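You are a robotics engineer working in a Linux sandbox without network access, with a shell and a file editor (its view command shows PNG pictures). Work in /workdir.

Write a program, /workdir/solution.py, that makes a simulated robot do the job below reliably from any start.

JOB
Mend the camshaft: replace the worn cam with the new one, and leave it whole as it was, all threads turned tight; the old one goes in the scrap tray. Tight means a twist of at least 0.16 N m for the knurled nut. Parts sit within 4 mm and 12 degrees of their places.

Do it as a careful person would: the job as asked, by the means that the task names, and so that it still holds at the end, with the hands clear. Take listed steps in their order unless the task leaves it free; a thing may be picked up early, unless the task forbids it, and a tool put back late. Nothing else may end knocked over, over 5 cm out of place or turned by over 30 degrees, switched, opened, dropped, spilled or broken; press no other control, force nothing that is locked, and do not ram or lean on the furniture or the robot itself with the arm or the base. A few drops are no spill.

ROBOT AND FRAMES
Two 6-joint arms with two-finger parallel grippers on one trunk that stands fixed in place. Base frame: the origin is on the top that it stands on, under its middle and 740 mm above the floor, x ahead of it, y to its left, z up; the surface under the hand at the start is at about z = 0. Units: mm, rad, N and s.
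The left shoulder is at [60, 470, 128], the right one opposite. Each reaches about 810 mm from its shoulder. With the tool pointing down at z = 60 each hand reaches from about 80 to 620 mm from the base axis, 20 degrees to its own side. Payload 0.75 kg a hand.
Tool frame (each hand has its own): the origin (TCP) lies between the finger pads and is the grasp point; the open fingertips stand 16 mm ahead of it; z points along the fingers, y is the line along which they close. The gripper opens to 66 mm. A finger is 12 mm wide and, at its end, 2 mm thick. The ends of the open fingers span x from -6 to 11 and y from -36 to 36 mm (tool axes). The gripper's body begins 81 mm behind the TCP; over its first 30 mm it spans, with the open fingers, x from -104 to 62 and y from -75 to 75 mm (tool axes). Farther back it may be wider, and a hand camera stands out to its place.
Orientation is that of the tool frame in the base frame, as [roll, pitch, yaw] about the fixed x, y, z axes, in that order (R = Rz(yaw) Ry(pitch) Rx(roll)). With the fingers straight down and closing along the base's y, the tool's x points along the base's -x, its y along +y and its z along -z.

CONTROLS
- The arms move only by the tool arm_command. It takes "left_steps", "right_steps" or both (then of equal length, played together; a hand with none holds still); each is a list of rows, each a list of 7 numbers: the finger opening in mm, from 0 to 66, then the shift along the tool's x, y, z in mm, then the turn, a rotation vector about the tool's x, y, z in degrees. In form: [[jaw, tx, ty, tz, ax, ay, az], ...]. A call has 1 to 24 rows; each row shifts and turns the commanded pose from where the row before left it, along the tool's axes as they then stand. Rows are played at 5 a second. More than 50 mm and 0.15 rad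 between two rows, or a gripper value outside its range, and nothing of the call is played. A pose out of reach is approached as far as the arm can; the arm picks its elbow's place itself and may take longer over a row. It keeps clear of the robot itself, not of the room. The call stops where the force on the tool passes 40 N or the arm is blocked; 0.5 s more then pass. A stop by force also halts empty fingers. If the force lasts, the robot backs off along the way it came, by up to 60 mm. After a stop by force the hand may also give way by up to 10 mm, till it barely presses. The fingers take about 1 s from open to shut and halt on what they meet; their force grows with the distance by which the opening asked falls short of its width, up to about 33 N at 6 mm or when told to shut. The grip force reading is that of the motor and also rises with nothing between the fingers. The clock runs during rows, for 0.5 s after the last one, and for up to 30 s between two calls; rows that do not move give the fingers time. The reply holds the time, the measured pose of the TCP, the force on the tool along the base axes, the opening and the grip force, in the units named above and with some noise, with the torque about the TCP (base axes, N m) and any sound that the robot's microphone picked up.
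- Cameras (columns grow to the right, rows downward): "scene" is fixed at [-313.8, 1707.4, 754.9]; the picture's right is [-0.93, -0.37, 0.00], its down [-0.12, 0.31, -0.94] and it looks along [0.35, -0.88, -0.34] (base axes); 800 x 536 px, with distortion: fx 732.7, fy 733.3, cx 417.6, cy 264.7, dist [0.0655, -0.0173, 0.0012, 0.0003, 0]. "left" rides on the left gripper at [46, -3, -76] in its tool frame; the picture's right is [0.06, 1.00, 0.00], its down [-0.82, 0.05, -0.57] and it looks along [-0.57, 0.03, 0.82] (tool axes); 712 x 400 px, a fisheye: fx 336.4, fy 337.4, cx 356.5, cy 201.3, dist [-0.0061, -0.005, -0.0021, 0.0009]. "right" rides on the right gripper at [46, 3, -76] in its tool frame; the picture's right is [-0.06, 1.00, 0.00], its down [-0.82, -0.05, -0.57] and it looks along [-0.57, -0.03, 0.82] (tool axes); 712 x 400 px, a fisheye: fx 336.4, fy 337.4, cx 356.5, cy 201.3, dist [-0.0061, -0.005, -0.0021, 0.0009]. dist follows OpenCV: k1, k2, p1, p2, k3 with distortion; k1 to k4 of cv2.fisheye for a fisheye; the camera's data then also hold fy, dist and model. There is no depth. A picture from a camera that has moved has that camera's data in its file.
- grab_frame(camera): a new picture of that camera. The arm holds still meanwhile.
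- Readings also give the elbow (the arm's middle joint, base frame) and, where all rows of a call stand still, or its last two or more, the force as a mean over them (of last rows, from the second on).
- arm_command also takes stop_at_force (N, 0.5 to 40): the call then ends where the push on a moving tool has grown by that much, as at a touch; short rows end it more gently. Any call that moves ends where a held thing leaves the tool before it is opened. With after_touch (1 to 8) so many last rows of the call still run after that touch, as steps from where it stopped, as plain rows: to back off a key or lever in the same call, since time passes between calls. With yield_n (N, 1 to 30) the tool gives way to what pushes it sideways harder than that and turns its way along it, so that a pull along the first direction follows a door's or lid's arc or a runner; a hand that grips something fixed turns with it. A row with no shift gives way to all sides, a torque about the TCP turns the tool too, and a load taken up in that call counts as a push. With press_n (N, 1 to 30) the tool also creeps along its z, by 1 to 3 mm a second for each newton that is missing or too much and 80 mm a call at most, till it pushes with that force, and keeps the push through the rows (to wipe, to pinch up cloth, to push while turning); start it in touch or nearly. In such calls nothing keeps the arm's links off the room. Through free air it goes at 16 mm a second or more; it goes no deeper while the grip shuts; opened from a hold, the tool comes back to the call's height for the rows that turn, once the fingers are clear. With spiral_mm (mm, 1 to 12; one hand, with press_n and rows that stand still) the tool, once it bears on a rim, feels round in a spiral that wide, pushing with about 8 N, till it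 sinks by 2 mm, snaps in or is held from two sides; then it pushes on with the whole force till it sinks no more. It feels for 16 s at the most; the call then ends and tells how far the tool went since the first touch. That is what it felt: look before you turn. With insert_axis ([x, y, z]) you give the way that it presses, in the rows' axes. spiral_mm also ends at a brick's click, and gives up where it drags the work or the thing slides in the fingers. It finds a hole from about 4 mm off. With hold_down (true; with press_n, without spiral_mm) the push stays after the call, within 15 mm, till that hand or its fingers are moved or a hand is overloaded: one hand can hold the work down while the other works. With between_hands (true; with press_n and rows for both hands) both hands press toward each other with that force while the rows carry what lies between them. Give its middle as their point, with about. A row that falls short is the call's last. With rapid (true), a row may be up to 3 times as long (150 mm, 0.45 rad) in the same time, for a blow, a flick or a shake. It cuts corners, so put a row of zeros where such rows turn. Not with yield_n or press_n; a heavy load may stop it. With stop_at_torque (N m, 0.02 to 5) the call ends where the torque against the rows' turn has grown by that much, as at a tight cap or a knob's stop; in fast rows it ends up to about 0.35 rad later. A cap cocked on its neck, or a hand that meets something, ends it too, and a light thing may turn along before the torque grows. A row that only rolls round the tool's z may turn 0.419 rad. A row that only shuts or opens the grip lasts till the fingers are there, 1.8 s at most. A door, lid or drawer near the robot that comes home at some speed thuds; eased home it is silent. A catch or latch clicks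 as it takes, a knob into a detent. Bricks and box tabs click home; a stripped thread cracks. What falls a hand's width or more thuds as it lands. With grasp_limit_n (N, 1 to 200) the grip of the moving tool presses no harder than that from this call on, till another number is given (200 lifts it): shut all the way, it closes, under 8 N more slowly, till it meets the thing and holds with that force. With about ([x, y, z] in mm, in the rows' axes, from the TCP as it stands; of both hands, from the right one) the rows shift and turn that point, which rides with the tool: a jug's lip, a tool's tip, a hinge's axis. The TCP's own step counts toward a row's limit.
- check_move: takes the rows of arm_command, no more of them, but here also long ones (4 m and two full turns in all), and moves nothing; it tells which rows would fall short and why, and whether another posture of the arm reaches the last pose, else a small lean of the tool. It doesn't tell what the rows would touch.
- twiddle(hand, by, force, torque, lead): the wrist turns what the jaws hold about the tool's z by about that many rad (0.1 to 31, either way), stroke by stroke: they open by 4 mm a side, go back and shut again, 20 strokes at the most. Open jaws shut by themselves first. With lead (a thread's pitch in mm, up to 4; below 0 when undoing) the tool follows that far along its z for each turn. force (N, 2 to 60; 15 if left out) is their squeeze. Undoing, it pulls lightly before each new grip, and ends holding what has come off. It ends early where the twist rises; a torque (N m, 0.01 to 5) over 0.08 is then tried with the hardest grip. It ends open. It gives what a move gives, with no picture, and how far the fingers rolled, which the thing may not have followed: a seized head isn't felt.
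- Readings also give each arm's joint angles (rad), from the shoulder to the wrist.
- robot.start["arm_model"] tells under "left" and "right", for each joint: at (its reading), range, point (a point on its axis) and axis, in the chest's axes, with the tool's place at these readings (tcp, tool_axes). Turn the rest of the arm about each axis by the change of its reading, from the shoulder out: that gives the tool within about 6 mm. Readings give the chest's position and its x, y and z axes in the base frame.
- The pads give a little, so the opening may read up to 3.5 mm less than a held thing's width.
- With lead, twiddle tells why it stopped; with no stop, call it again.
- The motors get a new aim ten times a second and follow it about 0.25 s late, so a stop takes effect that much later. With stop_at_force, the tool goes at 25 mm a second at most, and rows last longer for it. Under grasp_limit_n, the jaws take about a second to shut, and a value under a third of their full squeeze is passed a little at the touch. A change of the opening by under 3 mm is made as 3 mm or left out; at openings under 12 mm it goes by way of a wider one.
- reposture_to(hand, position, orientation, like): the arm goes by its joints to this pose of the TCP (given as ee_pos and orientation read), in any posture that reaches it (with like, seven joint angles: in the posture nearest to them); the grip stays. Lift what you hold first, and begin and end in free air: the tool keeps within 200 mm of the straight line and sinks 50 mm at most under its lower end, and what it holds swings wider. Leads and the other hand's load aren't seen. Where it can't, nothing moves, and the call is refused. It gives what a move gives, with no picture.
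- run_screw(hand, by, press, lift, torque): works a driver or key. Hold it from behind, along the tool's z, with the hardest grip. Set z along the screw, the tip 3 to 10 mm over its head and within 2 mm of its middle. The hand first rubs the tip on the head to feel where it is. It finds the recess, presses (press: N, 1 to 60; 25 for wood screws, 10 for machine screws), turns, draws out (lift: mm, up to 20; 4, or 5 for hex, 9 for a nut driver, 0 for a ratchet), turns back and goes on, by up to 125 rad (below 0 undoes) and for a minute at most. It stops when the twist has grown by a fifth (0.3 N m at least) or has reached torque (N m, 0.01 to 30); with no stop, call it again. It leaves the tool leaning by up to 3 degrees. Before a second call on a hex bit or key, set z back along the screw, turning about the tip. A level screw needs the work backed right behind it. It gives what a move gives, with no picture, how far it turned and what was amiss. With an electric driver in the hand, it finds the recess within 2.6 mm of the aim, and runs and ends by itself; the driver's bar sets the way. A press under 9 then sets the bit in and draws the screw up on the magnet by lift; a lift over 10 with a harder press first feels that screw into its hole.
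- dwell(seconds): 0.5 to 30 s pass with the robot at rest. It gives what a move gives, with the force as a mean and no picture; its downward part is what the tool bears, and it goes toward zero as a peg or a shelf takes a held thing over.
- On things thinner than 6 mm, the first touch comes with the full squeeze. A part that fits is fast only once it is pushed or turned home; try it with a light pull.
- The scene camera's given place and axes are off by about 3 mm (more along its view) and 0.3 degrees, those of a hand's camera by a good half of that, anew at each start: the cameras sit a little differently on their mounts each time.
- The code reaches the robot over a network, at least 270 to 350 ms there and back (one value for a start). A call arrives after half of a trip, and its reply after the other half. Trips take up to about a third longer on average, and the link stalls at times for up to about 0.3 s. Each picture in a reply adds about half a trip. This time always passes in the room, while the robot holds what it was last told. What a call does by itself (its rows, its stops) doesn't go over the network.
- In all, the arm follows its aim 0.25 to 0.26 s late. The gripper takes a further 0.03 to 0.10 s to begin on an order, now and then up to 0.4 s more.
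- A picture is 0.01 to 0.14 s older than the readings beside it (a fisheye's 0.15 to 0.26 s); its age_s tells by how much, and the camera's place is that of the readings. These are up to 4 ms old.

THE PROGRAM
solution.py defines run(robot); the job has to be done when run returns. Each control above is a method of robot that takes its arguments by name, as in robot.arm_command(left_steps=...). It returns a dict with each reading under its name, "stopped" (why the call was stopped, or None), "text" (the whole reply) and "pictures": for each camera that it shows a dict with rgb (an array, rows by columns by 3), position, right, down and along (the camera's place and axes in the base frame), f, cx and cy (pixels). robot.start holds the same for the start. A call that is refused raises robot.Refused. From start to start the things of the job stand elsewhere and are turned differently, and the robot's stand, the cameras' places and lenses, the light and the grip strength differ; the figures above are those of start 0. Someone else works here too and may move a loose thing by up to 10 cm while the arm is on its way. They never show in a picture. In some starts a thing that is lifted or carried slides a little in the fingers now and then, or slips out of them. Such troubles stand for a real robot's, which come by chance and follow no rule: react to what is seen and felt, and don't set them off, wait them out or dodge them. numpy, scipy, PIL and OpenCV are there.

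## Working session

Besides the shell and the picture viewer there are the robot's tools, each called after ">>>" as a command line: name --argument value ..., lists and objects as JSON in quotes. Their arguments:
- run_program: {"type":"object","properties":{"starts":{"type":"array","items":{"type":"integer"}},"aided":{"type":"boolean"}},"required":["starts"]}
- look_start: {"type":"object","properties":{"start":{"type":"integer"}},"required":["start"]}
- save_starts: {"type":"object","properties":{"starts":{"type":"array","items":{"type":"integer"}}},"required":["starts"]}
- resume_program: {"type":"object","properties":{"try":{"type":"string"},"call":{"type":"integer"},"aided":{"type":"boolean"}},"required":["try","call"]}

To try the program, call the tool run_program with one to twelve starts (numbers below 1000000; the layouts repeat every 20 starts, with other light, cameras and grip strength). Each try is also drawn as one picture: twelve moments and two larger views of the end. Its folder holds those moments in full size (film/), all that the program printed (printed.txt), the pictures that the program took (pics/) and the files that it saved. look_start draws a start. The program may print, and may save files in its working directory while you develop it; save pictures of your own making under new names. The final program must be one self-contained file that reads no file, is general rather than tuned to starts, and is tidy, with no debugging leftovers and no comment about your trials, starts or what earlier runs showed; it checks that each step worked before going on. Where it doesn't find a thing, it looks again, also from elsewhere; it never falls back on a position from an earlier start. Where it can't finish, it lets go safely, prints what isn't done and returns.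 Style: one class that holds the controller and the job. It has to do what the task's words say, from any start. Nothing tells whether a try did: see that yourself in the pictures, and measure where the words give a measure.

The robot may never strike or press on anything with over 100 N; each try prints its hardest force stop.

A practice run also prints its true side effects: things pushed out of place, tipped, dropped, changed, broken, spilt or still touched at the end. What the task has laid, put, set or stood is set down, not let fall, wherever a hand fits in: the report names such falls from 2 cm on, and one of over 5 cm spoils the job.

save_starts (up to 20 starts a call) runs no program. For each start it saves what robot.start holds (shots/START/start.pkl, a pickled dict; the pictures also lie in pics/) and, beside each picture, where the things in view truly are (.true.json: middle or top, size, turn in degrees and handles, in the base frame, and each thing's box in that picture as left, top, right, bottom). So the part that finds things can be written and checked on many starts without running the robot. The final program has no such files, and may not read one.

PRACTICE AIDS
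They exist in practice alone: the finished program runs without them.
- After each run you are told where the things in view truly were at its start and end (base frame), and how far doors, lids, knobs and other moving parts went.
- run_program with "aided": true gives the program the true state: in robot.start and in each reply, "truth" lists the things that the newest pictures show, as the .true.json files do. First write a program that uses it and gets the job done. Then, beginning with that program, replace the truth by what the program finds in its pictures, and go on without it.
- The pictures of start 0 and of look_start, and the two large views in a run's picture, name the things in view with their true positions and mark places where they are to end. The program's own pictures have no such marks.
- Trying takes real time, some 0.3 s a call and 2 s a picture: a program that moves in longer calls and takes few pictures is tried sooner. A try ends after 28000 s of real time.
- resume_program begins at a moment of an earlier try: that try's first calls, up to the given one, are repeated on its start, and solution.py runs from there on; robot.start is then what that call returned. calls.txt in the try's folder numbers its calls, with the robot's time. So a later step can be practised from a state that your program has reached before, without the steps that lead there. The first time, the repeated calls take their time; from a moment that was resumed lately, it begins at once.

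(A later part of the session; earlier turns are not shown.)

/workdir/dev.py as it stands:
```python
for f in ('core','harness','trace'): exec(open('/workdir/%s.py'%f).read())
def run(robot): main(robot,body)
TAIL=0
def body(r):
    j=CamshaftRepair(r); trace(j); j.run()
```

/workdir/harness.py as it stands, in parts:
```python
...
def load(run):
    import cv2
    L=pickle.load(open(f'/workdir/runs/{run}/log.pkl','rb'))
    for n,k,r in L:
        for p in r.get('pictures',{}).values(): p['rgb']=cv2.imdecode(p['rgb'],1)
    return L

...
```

```bash
cd /workdir && cp solution.py old/solution_046.py && cp dev.py solution.py && cat trace.py harness.py | head -120
```

```text
# dev tracing: wraps the controller's methods and prints what they did
np.set_printoptions(precision=1,suppress=True,linewidth=200)
def fmt(b): return '%s%s'%(np.round(b[:3],1),np.round(np.degrees(b[3:]),1))
def short(v):
    if isinstance(v,Record): return getattr(v,'hand',None) or getattr(v,'name',None) or 'view'
    if isinstance(v,np.ndarray): return '(%.0f %.0f %.1f %.0f)'%(*v[:3,3],np.degrees(heading(v) if v[2,2]>0 else wrap(heading(v)+np.pi))) if v.shape==(4,4) else 'arr'
    if isinstance(v,list): return 'views'
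    if isinstance(v,(float,np.floating)): return '%.1f'%v
    return str(v)[:30]
def trace(j,only=None,quiet=('where','take_in','read_pose','world_in','clearance','station','viewpoint','route','follow','command','swing','describe','best_grip','anchor','sight_anywhere','run','persist','shut_on','in_tray','wind_nut','cells_at','floor_at','gaps','can_look_from','pressing','close_viewpoints','relax','play','taken','shift_frame','nearer_first')):
    depth=[0]; j.robot.job=j
    def wrapm(name,f):
        def g(*a,**k):
            n=len(j.robot.log) if hasattr(j.robot,'log') else j.robot.i
            leaf=name in ('make_out','choose_grip','regrip_nut','thread_on','pull_tight','slide','set_jaw','roll','sight','sight_load','sight_housing','choose_spot','sight_fingers','look','move_load','grasp','release','travel')
            head='  '*depth[0]+name+' '+' '.join(map(short,a))
            if not leaf: print('#%d %.0fs'%(n,j.reply['time']),head)
            depth[0]+=1; hide=name in ('regrip_nut','travel','move_load','grasp','release'); depth.append(hide)
            try: r=f(*a,**k)
            except Dropped:
                if name in('slide','set_jaw','thread_on'): print('#%d DROPPED in'%n,name,short(j.where(j.busy)),j.reply.get('time'))
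                raise
            finally: depth[0]-=1; depth.pop()
            if leaf and name!='look' and not any(depth[1:]):
                x=''
                if name in('slide','travel'): x=fmt(between(a[1],j.where(a[0])))
                if name=='move_load': x=fmt(between(raised(a[1],a[2]-a[1][2,3]),j.where(a[0])@a[0].grip))
                if name in('slide','move_load'): x+=' F%s'%np.round(j.reply[a[0].hand+'_contact_force']).astype(int)
                if name in('set_jaw','grasp'): x='w %.1f'%a[0].width
                if name in('roll','pull_tight','thread_on'): x='q6 %.2f T %s '%(j.left.joints[5],j.reply['left_torque'][2])+short(j.where(j.left))
                if name=='sight_load': x=fmt(between(pointing_down((0,0,0),0),pointing_down((0,0,0),0)@a[0].arm.grip@np.diag([-1.,1,-1,1])))
                if name.startswith('sight') and FITS: x+=' fit %d %.2f %s'%(FITS[-1].good,FITS[-1].share,fmt(FITS[-1].step)); FITS.clear()
                if name=='make_out': x=' '.join('%d'%f.score for f in LIES[-5:])+(' at %s axis %s'%(middle(a[1],a[1].place),a[1].place[:3,2]) if r else ''); LIES.clear()
                if name=='choose_grip': x='%s tilt %.0f %s'%(r[0].hand,np.degrees(np.arcsin((a[1].place@r[1])[2,0])),r[2]); r_=r
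                if name=='sight' and r: x+=short(a[1].place)
                if j.reply.get('stopped'): x+=' STOP '+str(j.reply['stopped'])[:60]
                print('#%d'%n,head,'->','' if isinstance(r,tuple) else short(r),x)
            return r
        return g
    for name in dir(type(j)):
        if not name.startswith('_') and name not in quiet and (only is None or name in only): setattr(j,name,wrapm(name,getattr(j,name)))
FITS=[]; _fe=fit_thing
def fit_thing(*a,**k):
    f=_fe(*a,**k); FITS.append(f); FITS.sort(key=lambda f:(f.sure,f.good)); return f
LIES=[]; _fl=fit_lie
def fit_lie(*a,**k):
    f=_fl(*a,**k); LIES.append(f); return f
import pickle, numpy as np, time
class Logged:
    """records every call and reply"""
    def __init__(s, robot):
        s.job=None; s.states={}; s.robot=robot; s.Refused=robot.Refused; s.start=robot.start; s.log=[('start',{},robot.start)]
    def snap(s):
        if s.job: s.states[len(s.log)-1]=snapshot(s.job)
    def __getattr__(s,name):
        def call(**kw):
            s.snap(); r=getattr(s.robot,name)(**kw); s.log.append((name,kw,r)); return r
        return call
    def save(s):
        import cv2
        s.snap(); pickle.dump(s.states,open('states.pkl','wb'))
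        out=[]
        for n,k,r in s.log:
            r=dict(r); r['pictures']={c:dict(p,rgb=cv2.imencode('.png',p['rgb'])[1]) for c,p in r.get('pictures',{}).items()}; out.append((n,k,r))
        pickle.dump(out,open('log.pkl','wb'))
def load(run):
    import cv2
    L=pickle.load(open(f'/workdir/runs/{run}/log.pkl','rb'))
    for n,k,r in L:
        for p in r.get('pictures',{}).values(): p['rgb']=cv2.imdecode(p['rgb'],1)
    return L

def main(robot,body):
    """runs body(logged robot); prints go to out.txt, only the last lines are shown"""
    import contextlib,traceback
    r=Logged(robot)
    with open('out.txt','w') as f, contextlib.redirect_stdout(f):
        try: body(r)
        except Exception: print(traceback.format_exc()[-900:])
    r.save(); L=open('out.txt').readlines(); print(''.join([l for l in L if 'DROPPED' in l or l.startswith(('Stopped','The hands'))]+(L[-3:] if any('Traceback' in l for l in L) else []))[-700:])
TAIL=3


KEEP=('prior','prior_covariance','errors','covariance','sightings','sag','friction','aim','jaw','grip','joints','width')
def snapshot(j):
    import copy
    return dict(arms=[dict({k:copy.copy(getattr(a,k)) for k in KEEP},load=a.load and a.load.name) for a in (j.left,j.right)],
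                places=[t.place for t in j.things],seats=[(getattr(t,'seat',None),getattr(t,'noted',None)) for t in j.things],lies=[(getattr(t,'lie',None),getattr(t,'tumbled',None)) for t in j.things],busy=j.busy and j.busy.hand,table=copy.copy(j.table))
def restore(cls,robot,run,call):
    """a controller in the state that it had after this call of an earlier run"""
    now=robot.start; robot.start=first_start(run); j=cls(robot); robot.start=now
    s=pickle.load(open(f'/workdir/runs/{run}/states.pkl','rb'))[call]
    for a,d in zip((j.left,j.right),s['arms']):
        vars(a).update(d); a.load=next((t for t in j.things if getattr(t,'name',0)==d['load']),None) if d['load'] else None
    for t,p in zip(j.things,s['places']): t.place=p
    for t,(l,u) in zip(j.things,s.get('lies',[])):
        if l is not None: t.lie,t.tumbled=l,u
    for t,(l,u) in zip(j.things,s.get('seats',[])):
        if l is not None: t.seat,t.noted=l,u
    j.busy=s['busy'] and getattr(j,s['busy']); j.table=s['table']
    if 'left_ee_pos' in now: j.take_in(now)
    else: j.reply=dict(time=0)
    return j

def first_start(run):
    import glob,os
    for d in sorted(glob.glob('/workdir/runs/*_'+run.split('_')[1]),reverse=True):
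        if os.path.basename(d)<=run and os.path.exists(d+'/log.pkl'):
            s=load(os.path.basename(d))[0][2]
            if s.get('time')==0: return s
```

>>> run_program --starts '[10505,9425,9445,9466,9487,9508]' --aided true

```text
start 10505: the program ran to its end; ended at 845 s after 448 calls; force stops 0; side effects: none; picture: runs/047_start10505/film.png
truly, at the start (base frame, mm): blue cam middle [241.0, -10.0, 65.0], turned -90.0 degrees; cam spacer middle [245.0, -10.0, 76.0], turned -90.0 degrees; white cam middle [247.0, -7.0, 86.0], turned 150.0 degrees; cam spacer middle [245.0, -10.0, 97.0], turned -90.0 degrees; new cam middle [190.0, -198.0, 6.0], turned -7.0 degrees; cam spacer middle [245.0, -10.0, 117.0], turned -90.0 degrees; green cam middle [243.0, -7.0, 128.0], turned -150.0 degrees; cam spacer middle [245.0, -10.0, 138.0], turned -90.0 degrees; yellow cam middle [243.0, -13.0, 149.0], turned -30.0 degrees; knurled nut middle [245.0, -10.0, 165.0], turned -90.0 degrees; worn cam middle [247.0, -13.0, 107.0], turned 30.0 degrees; scrap tray top [366.0, -218.0, 4.0], turned -122.0 degrees; scrap tray middle [366.0, -218.0, 18.0], turned -122.0 degrees; cam switch housing middle [257.0, -10.0, 85.0], turned -90.0 degrees; timing chart middle [494.0, 265.0, 133.0], turned -93.0 degrees
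truly, at the end (base frame, mm): blue cam middle [241.0, -10.0, 65.0], turned -90.0 degrees; cam spacer middle [245.0, -10.0, 76.0], turned -90.0 degrees; white cam middle [247.0, -7.0, 86.0], turned 150.0 degrees; cam spacer middle [245.0, -10.0, 97.0], turned -90.0 degrees; new cam middle [247.0, -14.0, 107.0], turned 30.0 degrees; cam spacer middle [244.0, -10.0, 117.0], turned -90.0 degrees; green cam middle [243.0, -7.0, 128.0], turned -150.0 degrees; cam spacer middle [245.0, -10.0, 138.0], turned -89.0 degrees; yellow cam middle [243.0, -13.0, 149.0], turned -31.0 degrees; knurled nut middle [245.0, -10.0, 165.0], turned 163.0 degrees; worn cam middle [369.0, -221.0, 10.0], turned 60.0 degrees; timing chart middle [494.0, 265.0, 133.0], turned -93.0 degrees; scrap tray middle [366.0, -218.0, 18.0], turned -122.0 degrees

start 9425: the program ran to its end; ended at 1005 s after 511 calls; force stops 0; side effects: none; picture: runs/047_start9425/film.png
truly, at the start (base frame, mm): blue cam middle [241.0, -10.0, 65.0], turned -90.0 degrees; white cam middle [247.0, -6.0, 86.0], turned 150.0 degrees; new cam middle [190.0, -198.0, 6.0], turned -7.0 degrees; green cam middle [243.0, -6.0, 128.0], turned -150.0 degrees; yellow cam middle [243.0, -13.0, 149.0], turned -30.0 degrees; knurled nut middle [245.0, -10.0, 165.0], turned -90.0 degrees; worn cam middle [247.0, -13.0, 107.0], turned 30.0 degrees; scrap tray top [366.0, -218.0, 4.0], turned -122.0 degrees; cam switch housing middle [257.0, -10.0, 85.0], turned -90.0 degrees; scrap tray middle [366.0, -218.0, 18.0], turned -122.0 degrees; timing chart middle [494.0, 265.0, 133.0], turned -93.0 degrees
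truly, at the end (base frame, mm): blue cam middle [241.0, -10.0, 65.0], turned -90.0 degrees; white cam middle [247.0, -6.0, 86.0], turned 150.0 degrees; new cam middle [247.0, -13.0, 107.0], turned 30.0 degrees; green cam middle [243.0, -6.0, 128.0], turned -150.0 degrees; yellow cam middle [243.0, -13.0, 149.0], turned -31.0 degrees; knurled nut middle [245.0, -10.0, 165.0], turned -14.0 degrees; worn cam middle [361.0, -217.0, 10.0], turned -60.0 degrees; timing chart middle [494.0, 265.0, 133.0], turned -93.0 degrees; scrap tray middle [366.0, -218.0, 18.0], turned -122.0 degrees
#237 DROPPED in slide (-157 -124 55.0 -119) 472.1

start 9445: the program ran to its end; ended at 830 s after 440 calls; force stops 0; side effects: none; picture: runs/047_start9445/film.png
truly, at the start (base frame, mm): blue cam middle [241.0, -10.0, 65.0], turned -90.0 degrees; cam spacer middle [245.0, -10.0, 76.0], turned -90.0 degrees; white cam middle [247.0, -6.0, 86.0], turned 150.0 degrees; cam spacer middle [245.0, -10.0, 97.0], turned -90.0 degrees; new cam middle [190.0, -198.0, 6.0], turned -7.0 degrees; cam spacer middle [245.0, -10.0, 117.0], turned -90.0 degrees; green cam middle [243.0, -6.0, 128.0], turned -150.0 degrees; cam spacer middle [245.0, -10.0, 138.0], turned -90.0 degrees; yellow cam middle [243.0, -13.0, 149.0], turned -30.0 degrees; knurled nut middle [245.0, -10.0, 165.0], turned -90.0 degrees; worn cam middle [247.0, -13.0, 107.0], turned 30.0 degrees; scrap tray top [366.0, -218.0, 4.0], turned -122.0 degrees; scrap tray middle [366.0, -218.0, 18.0], turned -122.0 degrees; cam switch housing middle [257.0, -10.0, 85.0], turned -90.0 degrees; timing chart middle [494.0, 265.0, 133.0], turned -93.0 degrees
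truly, at the end (base frame, mm): blue cam middle [241.0, -10.0, 65.0], turned -90.0 degrees; cam spacer middle [245.0, -10.0, 76.0], turned -90.0 degrees; white cam middle [247.0, -6.0, 86.0], turned 150.0 degrees; cam spacer middle [245.0, -10.0, 97.0], turned -90.0 degrees; new cam middle [247.0, -13.0, 107.0], turned 31.0 degrees; cam spacer middle [244.0, -10.0, 117.0], turned -85.0 degrees; green cam middle [243.0, -6.0, 128.0], turned -150.0 degrees; cam spacer middle [244.0, -10.0, 138.0], turned -91.0 degrees; yellow cam middle [243.0, -13.0, 149.0], turned -31.0 degrees; knurled nut middle [245.0, -10.0, 165.0], turned 157.0 degrees; worn cam middle [368.0, -216.0, 10.0], turned 61.0 degrees; scrap tray top [366.0, -218.0, 4.0], turned -122.0 degrees; timing chart middle [494.0, 265.0, 133.0], turned -93.0 degrees; scrap tray middle [366.0, -218.0, 18.0], turned -122.0 degrees
#148 DROPPED in slide (4 225 118.3 0) 294.4

start 9466: the program ran to its end; ended at 770 s after 407 calls; force stops 0; side effects: none; picture: runs/047_start9466/film.png
truly, at the start (base frame, mm): blue cam middle [291.0, 90.0, 65.0], turned -90.0 degrees; cam spacer middle [295.0, 90.0, 76.0], turned -90.0 degrees; white cam middle [297.0, 93.0, 86.0], turned 150.0 degrees; cam spacer middle [295.0, 90.0, 97.0], turned -90.0 degrees; new cam middle [156.0, -110.0, 6.0], turned -67.0 degrees; green cam middle [293.0, 93.0, 128.0], turned -150.0 degrees; yellow cam middle [293.0, 87.0, 149.0], turned -30.0 degrees; knurled nut middle [295.0, 90.0, 165.0], turned -90.0 degrees; worn cam middle [297.0, 87.0, 107.0], turned 30.0 degrees; scrap tray top [456.0, -100.0, 4.0], turned -77.0 degrees; cam switch housing middle [307.0, 90.0, 85.0], turned -90.0 degrees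; scrap tray middle [456.0, -100.0, 18.0], turned -77.0 degrees; timing chart middle [457.0, 429.0, 133.0], turned -76.0 degrees
truly, at the end (base frame, mm): blue cam middle [291.0, 90.0, 65.0], turned -90.0 degrees; white cam middle [297.0, 93.0, 86.0], turned 150.0 degrees; new cam middle [297.0, 86.0, 107.0], turned 31.0 degrees; green cam middle [293.0, 93.0, 128.0], turned -149.0 degrees; yellow cam middle [293.0, 86.0, 149.0], turned -28.0 degrees; knurled nut middle [295.0, 90.0, 165.0], turned -159.0 degrees; worn cam middle [463.0, -103.0, 10.0], turned 100.0 degrees; scrap tray top [456.0, -100.0, 4.0], turned -77.0 degrees; timing chart middle [457.0, 429.0, 133.0], turned -76.0 degrees

start 9487: the program ran to its end; ended at 764 s after 418 calls; force stops 0; side effects: none; picture: runs/047_start9487/film.png
truly, at the start (base frame, mm): blue cam middle [291.0, 90.0, 65.0], turned -90.0 degrees; cam spacer middle [295.0, 90.0, 76.0], turned -90.0 degrees; white cam middle [297.0, 93.0, 86.0], turned 150.0 degrees; cam spacer middle [295.0, 90.0, 97.0], turned -90.0 degrees; new cam middle [391.0, -35.0, 6.0], turned -90.0 degrees; cam spacer middle [295.0, 90.0, 117.0], turned -90.0 degrees; green cam middle [293.0, 93.0, 128.0], turned -150.0 degrees; cam spacer middle [295.0, 90.0, 138.0], turned -90.0 degrees; yellow cam middle [293.0, 87.0, 149.0], turned -30.0 degrees; knurled nut middle [295.0, 90.0, 165.0], turned -90.0 degrees; worn cam middle [297.0, 87.0, 107.0], turned 30.0 degrees; scrap tray top [351.0, -221.0, 4.0], turned -106.0 degrees; cam switch housing middle [307.0, 90.0, 85.0], turned -90.0 degrees; timing chart middle [540.0, 404.0, 133.0], turned -94.0 degrees; scrap tray middle [351.0, -221.0, 18.0],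 turned -106.0 degrees
truly, at the end (base frame, mm): blue cam middle [291.0, 90.0, 65.0], turned -90.0 degrees; cam spacer middle [295.0, 90.0, 76.0], turned -90.0 degrees; white cam middle [297.0, 94.0, 86.0], turned 150.0 degrees; cam spacer middle [295.0, 90.0, 97.0], turned -90.0 degrees; new cam middle [297.0, 87.0, 107.0], turned 31.0 degrees; cam spacer middle [294.0, 91.0, 117.0], turned -90.0 degrees; green cam middle [293.0, 94.0, 128.0], turned -150.0 degrees; cam spacer middle [295.0, 91.0, 138.0], turned -97.0 degrees; yellow cam middle [293.0, 87.0, 149.0], turned -31.0 degrees; knurled nut middle [295.0, 90.0, 165.0], turned -153.0 degrees; worn cam middle [364.0, -228.0, 10.0], turned 72.0 degrees; scrap tray top [351.0, -221.0, 4.0], turned -106.0 degrees; timing chart middle [540.0, 404.0, 133.0], turned -94.0 degrees; scrap tray middle [351.0, -221.0, 18.0], turned -106.0 degrees

start 9508: the program ran to its end; ended at 836 s after 426 calls; force stops 0; side effects: none; picture: runs/047_start9508/film.png
truly, at the start (base frame, mm): blue cam middle [141.0, 40.0, 65.0], turned -90.0 degrees; cam spacer middle [145.0, 40.0, 76.0], turned -90.0 degrees; white cam middle [147.0, 44.0, 86.0], turned 150.0 degrees; cam spacer middle [145.0, 40.0, 97.0], turned -90.0 degrees; new cam middle [142.0, -124.0, 6.0], turned 80.0 degrees; cam spacer middle [145.0, 40.0, 117.0], turned -90.0 degrees; green cam middle [143.0, 44.0, 128.0], turned -150.0 degrees; cam spacer middle [145.0, 40.0, 138.0], turned -90.0 degrees; yellow cam middle [143.0, 37.0, 149.0], turned -30.0 degrees; knurled nut middle [145.0, 40.0, 165.0], turned -90.0 degrees; worn cam middle [147.0, 37.0, 107.0], turned 30.0 degrees; scrap tray top [312.0, -246.0,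 4.0], turned -88.0 degrees; cam switch housing middle [157.0, 40.0, 85.0], turned -90.0 degrees; scrap tray middle [312.0, -246.0, 18.0], turned -88.0 degrees; timing chart middle [293.0, 411.0, 133.0], turned -93.0 degrees
truly, at the end (base frame, mm): blue cam middle [141.0, 40.0, 65.0], turned -90.0 degrees; cam spacer middle [145.0, 40.0, 76.0], turned -90.0 degrees; white cam middle [147.0, 44.0, 86.0], turned 150.0 degrees; cam spacer middle [145.0, 40.0, 97.0], turned -90.0 degrees; new cam middle [147.0, 37.0, 107.0], turned 31.0 degrees; cam spacer middle [145.0, 41.0, 117.0], turned -90.0 degrees; green cam middle [143.0, 44.0, 128.0], turned -150.0 degrees; cam spacer middle [145.0, 40.0, 138.0], turned -103.0 degrees; yellow cam middle [143.0, 37.0, 149.0], turned -31.0 degrees; knurled nut middle [145.0, 40.0, 165.0], turned 160.0 degrees; worn cam middle [317.0, -245.0, 10.0], turned 89.0 degrees; timing chart middle [293.0, 411.0, 133.0], turned -93.0 degrees; scrap tray middle [312.0, -246.0, 18.0], turned -88.0 degrees
```

```bash
cd /workdir && cat > solution.py <<'E'
def run(robot):
    s=robot.start
    print(s['text'][:900].replace('\n',' | '))
    print([(t['name'],t.get('centre'),t.get('yaw'),t.get('tilt')) for t in s.get('truth',[]) if t['name'][:3] in('knu','blu') or 'nut' in t['name']])
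E
grep -n -B3 -A22 "undo_nut" runs/047_start10505/out.txt | sed -n 1,70p | cut -c1-170
```

```text
21-#30 50s   map_table views
22-#30 50s park nut
23-#30 50s   take_off nut
24:#30 50s     undo_nut 
25-#30 50s       reach_down_shaft nut
26-#30 50s         face_shaft (-22 0 220.5 0)
27-#30           travel left (-22 0 220.5 0) -> None [ 0.7 -0.1  5.3][-0.8  0.2 -0. ]
28-#32           sight_housing view -> True  fit 134 0.92 [ 0.2  0.2 -0.1][ 0.1 -0.1  0.1]
29-#32         slide left (2 0 210.5 0) -> True [ 0.3 -1.2 -0.9][0.1 0.  0. ] F[-4 11 -4]
30-#33         slide left (2 0 190.5 0) 100 -> True [-0.3 -0.7  4.6][-0.5  0.2  0. ] F[  4 -10   4]
31-#35         slide left (2 0 176.5 0) 40 -> True [ 0.2 -0.1  5.9][-0.4  0.1 -0. ] F[  3 -10   4]
32-#37       regrip_nut -2.8 -> None 
33-#42       roll 2.8 -> True q6 2.78 T -0.06 (0 3 173.4 91)
34-#43       regrip_nut -2.8 -> None 
35-#48       roll 2.8 -> True q6 2.78 T -0.02 (0 2 177.1 91)
36-#49       regrip_nut -2.8 -> None 
37-#54       roll 2.8 -> True q6 2.78 T -0.06 (0 2 177.6 91)
38-#55       regrip_nut -2.8 -> None 
39-#60       roll 2.8 -> True q6 2.78 T -0.04 (-0 3 181.7 91)
40-#61       regrip_nut -2.8 -> None 
41-#66       roll 2.8 -> True q6 2.78 T 0.0 (0 3 179.7 91)
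42-#67       regrip_nut -2.8 -> None 
43-#73       roll 2.8 -> True q6 2.78 T -0.03 (0 3 181.3 92)
44-#74       regrip_nut -2.8 -> None 
45-#79       roll 2.8 -> True q6 2.79 T 0.01 (0 2 183.0 92)
46-#80       regrip_nut -2.8 -> None 
```

>>> resume_program --try "046_start10505" --call 87 --aided true

```text
start 10505: the program ran to its end; ended at 188 s after 0 calls; force stops 0; side effects: none; picture: runs/048_start10505/film.png
truly, at the start (base frame, mm): blue cam middle [241.0, -10.0, 65.0], turned -90.0 degrees; cam spacer middle [245.0, -10.0, 76.0], turned -90.0 degrees; white cam middle [247.0, -7.0, 86.0], turned 150.0 degrees; cam spacer middle [245.0, -10.0, 97.0], turned -90.0 degrees; new cam middle [190.0, -198.0, 6.0], turned -7.0 degrees; cam spacer middle [245.0, -10.0, 117.0], turned -90.0 degrees; green cam middle [243.0, -7.0, 128.0], turned -150.0 degrees; cam spacer middle [245.0, -10.0, 138.0], turned -90.0 degrees; yellow cam middle [243.0, -13.0, 149.0], turned -30.0 degrees; knurled nut middle [245.0, -10.0, 165.0], turned -90.0 degrees; worn cam middle [247.0, -13.0, 107.0], turned 30.0 degrees; scrap tray top [366.0, -218.0, 4.0], turned -122.0 degrees; scrap tray middle [366.0, -218.0, 18.0], turned -122.0 degrees; cam switch housing middle [257.0, -10.0, 85.0], turned -90.0 degrees; timing chart middle [494.0, 265.0, 133.0], turned -93.0 degrees
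truly, at the end (base frame, mm): blue cam middle [242.0, -25.0, 65.0], turned -87.0 degrees; cam spacer middle [246.0, -25.0, 76.0], turned -87.0 degrees; white cam middle [248.0, -22.0, 86.0], turned 153.0 degrees; cam spacer middle [246.0, -25.0, 97.0], turned -87.0 degrees; new cam middle [190.0, -198.0, 6.0], turned -7.0 degrees; cam spacer middle [246.0, -25.0, 117.0], turned -87.0 degrees; green cam middle [244.0, -22.0, 128.0], turned -147.0 degrees; cam spacer middle [246.0, -25.0, 138.0], turned -87.0 degrees; yellow cam middle [244.0, -29.0, 149.0], turned -27.0 degrees; knurled nut middle [246.0, -25.0, 172.0], turned 163.0 degrees; worn cam middle [248.0, -29.0, 107.0], turned 33.0 degrees; cam switch housing middle [258.0, -25.0, 85.0], turned -87.0 degrees; scrap tray middle [366.0, -218.0, 18.0], turned -122.0 degrees; timing chart middle [494.0, 265.0, 133.0], turned -93.0 degrees
time: 187.4 | left_ee_pos: [251.6, 0.6, 186.0] | left_orientation: [-3.124, 0.054, -1.555] | left_contact_force: [-0.1, -0.9, 1.2] | left_torque: [-0.2, -0.04, 0.0] | left_width: 0.0 | left_finger_force: 26.1 | left_joint angles: [1.197, 0.602, 0.0, 0.822, -0.035, 1.761, 2.777] | left_elbow: [139.9, 266.2, 342.0] | right_ee_pos: [268.5, -476.2, 328.6] | right_orientation: [-3.079, 0.021, -2.601] | right_contact_force: [-0.5, 1.7, -0.3] | right_torque: [-0.02, 0.01, 0.02] | right_width: 66.0 | right_finger_force: 0.1 | right_joint angles: [0.012, -0.468, 0.0, 1.681, -0.045, 1.88, -0.545] | right_elbow: [-22.0, -470.9, 422.9] | left joints allow a turn about the tool's z of: [5.76, -0.175] | chest position: [0.0, 0.0, 128.0] | chest axes: [[1.0, 0.0, 0.0], [0.0, 1.0, 0.0], [0.0, 0.0, 1.0]] | stopped in row 4 (left hand): the held thing left the tool; the commanded pose is now the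 measured one
[('blue cam', [242.0, -25.0, 65.0], -87.0, 0), ('knurled nut', [246.0, -25.0, 172.0], 163.0, 0)]
```

>>> resume_program --try "046_start10505" --call 86 --aided true

```text
start 10505: the program ran to its end; ended at 186 s after 0 calls; force stops 0; side effects: cs nut is still touched; picture: runs/049_start10505/film.png
truly, at the start (base frame, mm): blue cam middle [241.0, -10.0, 65.0], turned -90.0 degrees; cam spacer middle [245.0, -10.0, 76.0], turned -90.0 degrees; white cam middle [247.0, -7.0, 86.0], turned 150.0 degrees; cam spacer middle [245.0, -10.0, 97.0], turned -90.0 degrees; new cam middle [190.0, -198.0, 6.0], turned -7.0 degrees; cam spacer middle [245.0, -10.0, 117.0], turned -90.0 degrees; green cam middle [243.0, -7.0, 128.0], turned -150.0 degrees; cam spacer middle [245.0, -10.0, 138.0], turned -90.0 degrees; yellow cam middle [243.0, -13.0, 149.0], turned -30.0 degrees; knurled nut middle [245.0, -10.0, 165.0], turned -90.0 degrees; worn cam middle [247.0, -13.0, 107.0], turned 30.0 degrees; scrap tray top [366.0, -218.0, 4.0], turned -122.0 degrees; scrap tray middle [366.0, -218.0, 18.0], turned -122.0 degrees; cam switch housing middle [257.0, -10.0, 85.0], turned -90.0 degrees; timing chart middle [494.0, 265.0, 133.0], turned -93.0 degrees
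truly, at the end (base frame, mm): blue cam middle [242.0, -25.0, 65.0], turned -87.0 degrees; cam spacer middle [246.0, -24.0, 76.0], turned -87.0 degrees; white cam middle [248.0, -21.0, 86.0], turned 153.0 degrees; cam spacer middle [246.0, -24.0, 97.0], turned -87.0 degrees; new cam middle [190.0, -198.0, 6.0], turned -7.0 degrees; cam spacer middle [246.0, -24.0, 117.0], turned -87.0 degrees; green cam middle [244.0, -21.0, 128.0], turned -147.0 degrees; cam spacer middle [246.0, -24.0, 138.0], turned -87.0 degrees; yellow cam middle [244.0, -28.0, 149.0], turned -27.0 degrees; knurled nut middle [246.0, -25.0, 172.0], turned -163.0 degrees; worn cam middle [248.0, -28.0, 107.0], turned 33.0 degrees; cam switch housing middle [258.0, -24.0, 85.0], turned -87.0 degrees; scrap tray middle [366.0, -218.0, 18.0], turned -122.0 degrees; timing chart middle [494.0, 265.0, 133.0], turned -93.0 degrees
time: 185.4 | left_ee_pos: [245.8, -4.3, 181.3] | left_orientation: [-3.121, 0.031, -1.564] | left_contact_force: [-1.4, 2.6, 2.9] | left_torque: [0.2, 0.04, -0.07] | left_width: 23.5 | left_finger_force: 32.9 | left_joint angles: [1.21, 0.588, 0.0, 0.86, -0.03, 1.714, 2.782] | left_elbow: [135.9, 268.2, 345.0] | right_ee_pos: [268.5, -476.2, 328.6] | right_orientation: [-3.079, 0.021, -2.601] | right_contact_force: [-0.5, 1.7, -0.3] | right_torque: [-0.02, 0.01, 0.02] | right_width: 66.0 | right_finger_force: 0.1 | right_joint angles: [0.012, -0.468, 0.0, 1.681, -0.045, 1.88, -0.545] | right_elbow: [-22.0, -470.9, 422.9] | left joints allow a turn about the tool's z of: [5.76, -0.175] | chest position: [0.0, 0.0, 128.0] | chest axes: [[1.0, 0.0, 0.0], [0.0, 1.0, 0.0], [0.0, 0.0, 1.0]]
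[('blue cam', [242.0, -25.0, 65.0], -87.0, 0), ('knurled nut', [246.0, -25.0, 172.0], -163.0, 0)]
```

>>> resume_program --try "046_start10505" --call 85 --aided true

```text
start 10505: the program ran to its end; ended at 181 s after 0 calls; force stops 0; side effects: cs nut is still touched; picture: runs/050_start10505/film.png
truly, at the start (base frame, mm): blue cam middle [241.0, -10.0, 65.0], turned -90.0 degrees; cam spacer middle [245.0, -10.0, 76.0], turned -90.0 degrees; white cam middle [247.0, -7.0, 86.0], turned 150.0 degrees; cam spacer middle [245.0, -10.0, 97.0], turned -90.0 degrees; new cam middle [190.0, -198.0, 6.0], turned -7.0 degrees; cam spacer middle [245.0, -10.0, 117.0], turned -90.0 degrees; green cam middle [243.0, -7.0, 128.0], turned -150.0 degrees; cam spacer middle [245.0, -10.0, 138.0], turned -90.0 degrees; yellow cam middle [243.0, -13.0, 149.0], turned -30.0 degrees; knurled nut middle [245.0, -10.0, 165.0], turned -90.0 degrees; worn cam middle [247.0, -13.0, 107.0], turned 30.0 degrees; scrap tray top [366.0, -218.0, 4.0], turned -122.0 degrees; scrap tray middle [366.0, -218.0, 18.0], turned -122.0 degrees; cam switch housing middle [257.0, -10.0, 85.0], turned -90.0 degrees; timing chart middle [494.0, 265.0, 133.0], turned -93.0 degrees
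truly, at the end (base frame, mm): blue cam middle [241.0, -10.0, 65.0], turned -90.0 degrees; cam spacer middle [245.0, -10.0, 76.0], turned -90.0 degrees; white cam middle [247.0, -7.0, 86.0], turned 150.0 degrees; cam spacer middle [245.0, -10.0, 97.0], turned -90.0 degrees; new cam middle [190.0, -198.0, 6.0], turned -7.0 degrees; cam spacer middle [245.0, -10.0, 117.0], turned -90.0 degrees; green cam middle [243.0, -7.0, 128.0], turned -150.0 degrees; cam spacer middle [245.0, -10.0, 138.0], turned -90.0 degrees; yellow cam middle [243.0, -13.0, 149.0], turned -30.0 degrees; knurled nut middle [245.0, -10.0, 172.0], turned -22.0 degrees; worn cam middle [247.0, -13.0, 107.0], turned 30.0 degrees; cam switch housing middle [257.0, -10.0, 85.0], turned -90.0 degrees; scrap tray middle [366.0, -218.0, 18.0], turned -122.0 degrees; timing chart middle [494.0, 265.0, 133.0], turned -93.0 degrees
time: 181.2 | left_ee_pos: [243.7, -9.1, 182.2] | left_orientation: [-3.115, -0.011, -0.845] | left_contact_force: [-1.9, 3.5, 1.1] | left_mean force: [0.64, -2.52, 1.38] | left_torque: [-0.15, -0.17, 0.05] | left_width: 33.1 | left_finger_force: 32.6 | left_joint angles: [1.216, 0.585, 0.0, 0.864, -0.03, 1.693, -2.773] | left_elbow: [134.9, 268.0, 345.1] | right_ee_pos: [268.6, -476.2, 328.3] | right_orientation: [-3.079, 0.02, -2.601] | right_contact_force: [-0.4, 0.2, 0.6] | right_mean force: [0.16, 0.03, 0.14] | right_torque: [-0.02, -0.01, 0.01] | right_width: 66.0 | right_finger_force: 0.1 | right_joint angles: [0.012, -0.468, 0.0, 1.681, -0.045, 1.88, -0.545] | right_elbow: [-22.1, -471.1, 423.0] | left joints allow a turn about the tool's z of: [0.175, -5.76] | chest position: [0.0, 0.0, 128.0] | chest axes: [[1.0, 0.0, 0.0], [0.0, 1.0, 0.0], [0.0, 0.0, 1.0]]
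[('blue cam', [241.0, -10.0, 65.0], -90.0, 0), ('knurled nut', [245.0, -10.0, 172.0], -22.0, 0)]
```

```bash
cd /workdir && cp core.py solution.py && cat > t28.py <<'E'
import pickle,glob,numpy as np,sys
n=0
for d in sorted(glob.glob('runs/*/log.pkl')):
    if int(d.split('/')[1][:3])<25: continue
    try: L=pickle.load(open(d,'rb'))
    except Exception: continue
    if len(L)<300: continue
    n+=1; ev=[]; last=None; mv=[]
    for i,(nm,k,r) in enumerate(L):
        st=k.get('left_steps')
        if st and st[0][0]==0 and abs(st[0][6])>7 and all(abs(s[6]-st[0][6])<1e-6 for s in st) and len(st)>5 and abs(r['left_width']-L[i-1][2]['left_width'])>1.5: ev.append((i,L[i-1][2]['left_width'],r['left_width']))
        for t in r.get('truth',[]):
            if t['name']=='blue cam' and 'centre' in t:
                c=np.array(t['centre'])
                if last is not None and np.linalg.norm(c-last)>2.5: mv.append((i,np.round(c-last).tolist()))
                last=c
    if ev or mv: print(d.split('/')[1],ev,mv)
print(n)
E
timeout 550 python3 t28.py
```

```text
031_start36 [] [(314, [-3.0, 2.0, 0.0])]
031_start37 [] [(289, [-2.0, 2.0, 0.0])]
035_start1762 [] [(301, [-2.0, 2.0, 0.0])]
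035_start1964 [] [(49, [-2.0, 2.0, 0.0])]
037_start4302 [] [(49, [-2.0, 2.0, 0.0])]
039_start6813 [] [(418, [1.0, -3.0, 0.0])]
045_start8301 [(428, 32.3, 0.0)] []
103
```

```bash
cd /workdir && grep -n -E "^#(40[5-9]|41[0-9]|42[0-9]|43[0-9]|44[0-9]|45[0-9]) " runs/045_start8301/out.txt | cut -c1-190; python3 - <<'E'
from harness import load
L=load('045_start8301')
for i in range(414,440):
    n,k,r=L[i]; st=k.get('left_steps',[])
    print(i,n,len(st),st and [round(v,1) for v in st[0]],r.get('left_ee_pos'),r.get('left_width'),r.get('left_contact_force'),r.get('left_torque'),r.get('stopped'),[(t['centre'],t['yaw']) for t in r.get('truth',[]) if 'nut' in t['name'] or 'blue' in t['name']])
E
```

```text
433:#407     roll -2.8 -> True q6 -2.79 T 0.05 (-2 3 177.6 122)
434:#409 806s     holds_free_nut (0 3 178.7 83)
435:#409     regrip_nut 2.8 -> None 
436:#414     roll -2.8 -> True q6 -2.79 T 0.05 (-2 2 179.2 122)
437:#416 827s     holds_free_nut (0 3 180.3 83)
438:#416     regrip_nut 2.8 -> None 
439:#421     roll -2.8 -> True q6 -2.79 T 0.09 (-2 3 183.6 122)
440:#423 846s     holds_free_nut (0 3 184.3 82)
441:#423     regrip_nut 2.8 -> None 
442:#428     roll -2.8 -> False q6 2.27 T 0.01 (2 2 189.7 52)
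443:#430 858s     holds_free_nut (0 2 187.3 82)
444:#430       roll 2.2 -> True q6 2.23 T 0.02 (2 2 189.7 50)
445:#431       roll 2.2 -> True q6 2.18 T -0.01 (2 2 189.8 47)
446:#432       roll 2.1 -> True q6 2.13 T 0.04 (2 2 189.8 44)
447:#433       roll 2.1 -> True q6 2.07 T 0.0 (1 2 189.8 41)
448:#434       roll 2.0 -> True q6 2.03 T 0.03 (1 2 189.9 39)
449:#435       roll 2.0 -> True q6 1.97 T 0.0 (1 2 189.9 36)
450:#436       roll 1.9 -> True q6 1.93 T 0.01 (2 1 190.0 33)
451:#437       roll 1.9 -> True q6 1.88 T 0.02 (2 1 190.0 30)
452:#438       roll 1.8 -> True q6 1.83 T -0.02 (2 1 190.0 27)
453:#439       roll 1.8 -> True q6 1.77 T -0.02 (1 1 190.1 24)
454:#430     pull_tight  -> False q6 1.77 T -0.02 (1 1 190.1 24)
455:#440     regrip_nut 2.8 -> None 
456:#445     roll -2.8 -> False q6 -1.19 T -0.02 (-2 -1 175.9 -146)
457:#448 888s     holds_free_nut (-0 3 176.4 84)
458:#448       roll -1.2 -> True q6 -1.20 T 0.35 (-2 -1 175.9 -147)
459:#448     pull_tight  -> True q6 -1.20 T 0.35 (-2 -1 175.9 -147)
460:#449     regrip_nut 2.8 -> None 
461:#454 897s     holds_free_nut (0 2 176.4 82)
462:#454       roll 2.7 -> True q6 2.77 T 0.35 (0 2 176.4 81)
463:#454     pull_tight  -> True q6 2.77 T 0.35 (0 2 176.4 81)
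464:#455     set_jaw left 66.0 -> None w 66.0
465:#456 900s   leave_shaft 
466:#456     slide left (0 2 206.0 79) 100 -> True [-0.7  0.7  1.3][-0.1 -0.2 -0.2] F[ 0 -1 -4]
467:#457 902s let_go 
468:#457   set_jaw left 66.0 -> None w 66.0
469:#458 902s   retire left
470:#458     travel left (121 433 331.7 -29) -> None [ 0.5 -0.4  1.7][ 0.2  0.1 -0.5]
414 arm_command 24 [0.0, 0.0, -0.3, 0.0, 0.0, 0.0, 8.0] [141.9, 31.7, 175.5] 33.0 [0.9, 0.7, -2.1] [-0.23, 0.12, 0.04] None [([141.0, 40.0, 65.0], -90.0), ([145.0, 40.0, 166.0], -103.0)]
415 arm_command 16 [0.0, 0.0, -0.3, 0.0, 0.0, 0.0, 8.0] [141.5, 36.7, 174.8] 33.0 [-0.2, -6.0, 1.0] [0.38, -0.1, 0.05] None [([141.0, 40.0, 65.0], -90.0), ([145.0, 40.0, 165.0], 129.0)]
416 arm_command 1 [48.0, 0.0, 0.0, 0.0, 0.0, 0.0, 0.0] [141.8, 36.3, 175.1] 48.0 [-0.6, -4.6, 0.3] [0.13, 0.07, 0.02] None [([141.0, 40.0, 65.0], -90.0), ([145.0, 40.0, 165.0], 129.0)]
417 arm_command 14 [48.0, 0.0, 0.0, 0.0, 0.0, 0.0, -22.9] [141.8, 35.4, 175.5] 48.0 [-0.1, 2.2, -1.8] [-0.17, -0.05, -0.05] None [([141.0, 40.0, 65.0], -90.0), ([145.0, 40.0, 165.0], 129.0)]
418 arm_command 3 [48.0, -1.1, -1.1, -3.1, 0.0, 0.2, 0.6] [143.9, 37.0, 177.4] 48.0 [2.9, -10.6, 1.1] [0.16, -0.02, 0.0] None [([141.0, 40.0, 65.0], -90.0), ([145.0, 40.0, 165.0], 129.0)]
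419 arm_command 1 [48.0, 1.5, 0.4, -0.4, -0.3, -0.3, 0.0] [144.0, 37.6, 179.7] 48.0 [-0.7, 3.5, -3.1] [-0.15, 0.04, 0.0] None [([141.0, 40.0, 65.0], -90.0), ([145.0, 40.0, 165.0], 129.0)]
420 arm_command 1 [0.0, 0.0, 0.0, 0.0, 0.0, 0.0, 0.0] [143.6, 37.4, 179.9] 32.4 [-2.3, 5.5, -1.6] [-0.25, -0.22, 0.06] None [([141.0, 40.0, 65.0], -90.0), ([145.0, 40.0, 165.0], 129.0)]
421 arm_command 24 [0.0, 0.0, -0.3, 0.0, 0.0, 0.0, 8.0] [141.9, 31.5, 179.8] 32.4 [1.0, -6.7, 1.6] [-0.01, 0.24, 0.02] None [([141.0, 40.0, 65.0], -90.0), ([145.0, 40.0, 164.0], -63.0)]
422 arm_command 16 [0.0, 0.0, -0.3, 0.0, 0.0, 0.0, 8.0] [141.4, 37.1, 179.3] 32.4 [0.1, -5.6, 4.6] [0.34, -0.16, 0.09] None [([141.0, 40.0, 65.0], -90.0), ([145.0, 40.0, 164.0], 168.0)]
423 arm_command 1 [48.0, 0.0, 0.0, 0.0, 0.0, 0.0, 0.0] [142.8, 36.8, 179.5] 48.4 [1.1, -3.8, -0.1] [0.16, -0.05, 0.03] None [([141.0, 40.0, 65.0], -90.0), ([145.0, 40.0, 164.0], 168.0)]
424 arm_command 14 [48.0, 0.0, 0.0, 0.0, 0.0, 0.0, -22.9] [142.7, 37.0, 180.0] 48.4 [-0.5, 1.0, -1.6] [-0.14, 0.0, 0.02] None [([141.0, 40.0, 65.0], -90.0), ([145.0, 40.0, 164.0], 168.0)]
425 arm_command 4 [48.0, -0.8, -0.6, -0.1, -0.1, -0.3, 0.4] [143.9, 36.8, 178.0] 48.4 [-0.4, -0.6, 1.9] [0.06, 0.02, -0.01] None [([141.0, 40.0, 65.0], -90.0), ([145.0, 40.0, 164.0], 168.0)]
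426 arm_command 1 [48.0, 0.6, -0.0, -11.0, 0.2, 0.9, -0.1] [143.9, 37.1, 182.6] 48.4 [0.2, 2.8, -3.0] [-0.13, 0.0, 0.0] None [([141.0, 40.0, 65.0], -90.0), ([145.0, 40.0, 164.0], 168.0)]
427 arm_command 1 [0.0, 0.0, 0.0, 0.0, 0.0, 0.0, 0.0] [143.5, 36.7, 183.0] 32.3 [-0.5, 2.3, 0.4] [-0.15, 0.03, -0.02] None [([141.0, 40.0, 65.0], -90.0), ([145.0, 40.0, 164.0], 157.0)]
428 arm_command 24 [0.0, 0.0, -0.3, 0.0, 0.0, 0.0, 8.0] [144.9, 36.0, 185.4] 0.0 [-0.4, 0.1, -0.1] [0.05, 0.04, 0.01] stopped in row 4 (left hand): the held thing left the tool; the commanded pose is now the measured one [([141.0, 40.0, 65.0], -90.0), ([145.0, 40.0, 164.0], 144.0)]
429 reposture_to 0 [] [144.9, 36.0, 185.4] 0.0 [0.8, -2.2, 0.0] [-0.01, 0.02, 0.01] None [([141.0, 40.0, 65.0], -90.0), ([145.0, 40.0, 164.0], 144.0)]
430 arm_command 1 [0.0, 0.0, -0.1, 0.0, 0.0, 0.0, 2.9] [144.9, 36.0, 185.4] 0.0 [0.2, -3.7, 0.1] [0.12, -0.03, 0.02] None [([141.0, 40.0, 65.0], -90.0), ([145.0, 40.0, 164.0], 144.0)]
431 arm_command 1 [0.0, 0.0, -0.1, 0.0, 0.0, 0.0, 2.9] [144.9, 36.0, 185.5] 0.0 [-0.2, -3.8, 1.9] [0.1, -0.02, -0.01] None [([141.0, 40.0, 65.0], -90.0), ([145.0, 40.0, 164.0], 144.0)]
432 arm_command 1 [0.0, 0.0, -0.1, 0.0, 0.0, 0.0, 2.9] [144.9, 36.0, 185.5] 0.0 [1.0, -3.8, -0.1] [0.13, -0.03, 0.04] None [([141.0, 40.0, 65.0], -90.0), ([145.0, 40.0, 164.0], 144.0)]
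433 arm_command 1 [0.0, 0.0, -0.1, 0.0, 0.0, 0.0, 2.9] [144.8, 36.0, 185.5] 0.0 [1.1, -4.4, 0.0] [0.13, -0.01, 0.0] None [([141.0, 40.0, 65.0], -90.0), ([145.0, 40.0, 164.0], 144.0)]
434 arm_command 1 [0.0, 0.0, -0.1, 0.0, 0.0, 0.0, 2.9] [144.8, 36.0, 185.6] 0.0 [1.1, -2.7, 0.0] [0.09, 0.03, 0.03] None [([141.0, 40.0, 65.0], -90.0), ([145.0, 40.0, 164.0], 144.0)]
435 arm_command 1 [0.0, 0.0, -0.1, 0.0, 0.0, 0.0, 2.9] [144.8, 36.0, 185.6] 0.0 [-0.3, -0.6, -1.6] [0.06, 0.0, 0.0] None [([141.0, 40.0, 65.0], -90.0), ([145.0, 40.0, 164.0], 144.0)]
436 arm_command 1 [0.0, 0.0, -0.1, 0.0, 0.0, 0.0, 2.9] [144.9, 35.5, 185.7] 0.0 [1.1, -4.9, 1.4] [0.15, 0.01, 0.01] None [([141.0, 40.0, 65.0], -90.0), ([145.0, 40.0, 164.0], 144.0)]
437 arm_command 1 [0.0, 0.0, -0.1, 0.0, 0.0, 0.0, 2.9] [145.1, 34.9, 185.7] 0.0 [0.3, -5.0, 2.2] [0.16, 0.04, 0.02] None [([141.0, 40.0, 65.0], -90.0), ([145.0, 40.0, 164.0], 144.0)]
438 arm_command 1 [0.0, 0.0, -0.1, 0.0, 0.0, 0.0, 2.9] [145.2, 35.0, 185.7] 0.0 [0.4, 0.2, -0.8] [-0.13, 0.01, -0.02] None [([141.0, 40.0, 65.0], -90.0), ([145.0, 40.0, 164.0], 144.0)]
439 arm_command 1 [0.0, 0.0, -0.1, 0.0, 0.0, 0.0, 2.9] [144.4, 35.6, 185.8] 0.0 [0.2, 1.6, -2.6] [-0.15, -0.07, -0.02] None [([141.0, 40.0, 65.0], -90.0), ([145.0, 40.0, 164.0], 144.0)]
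```

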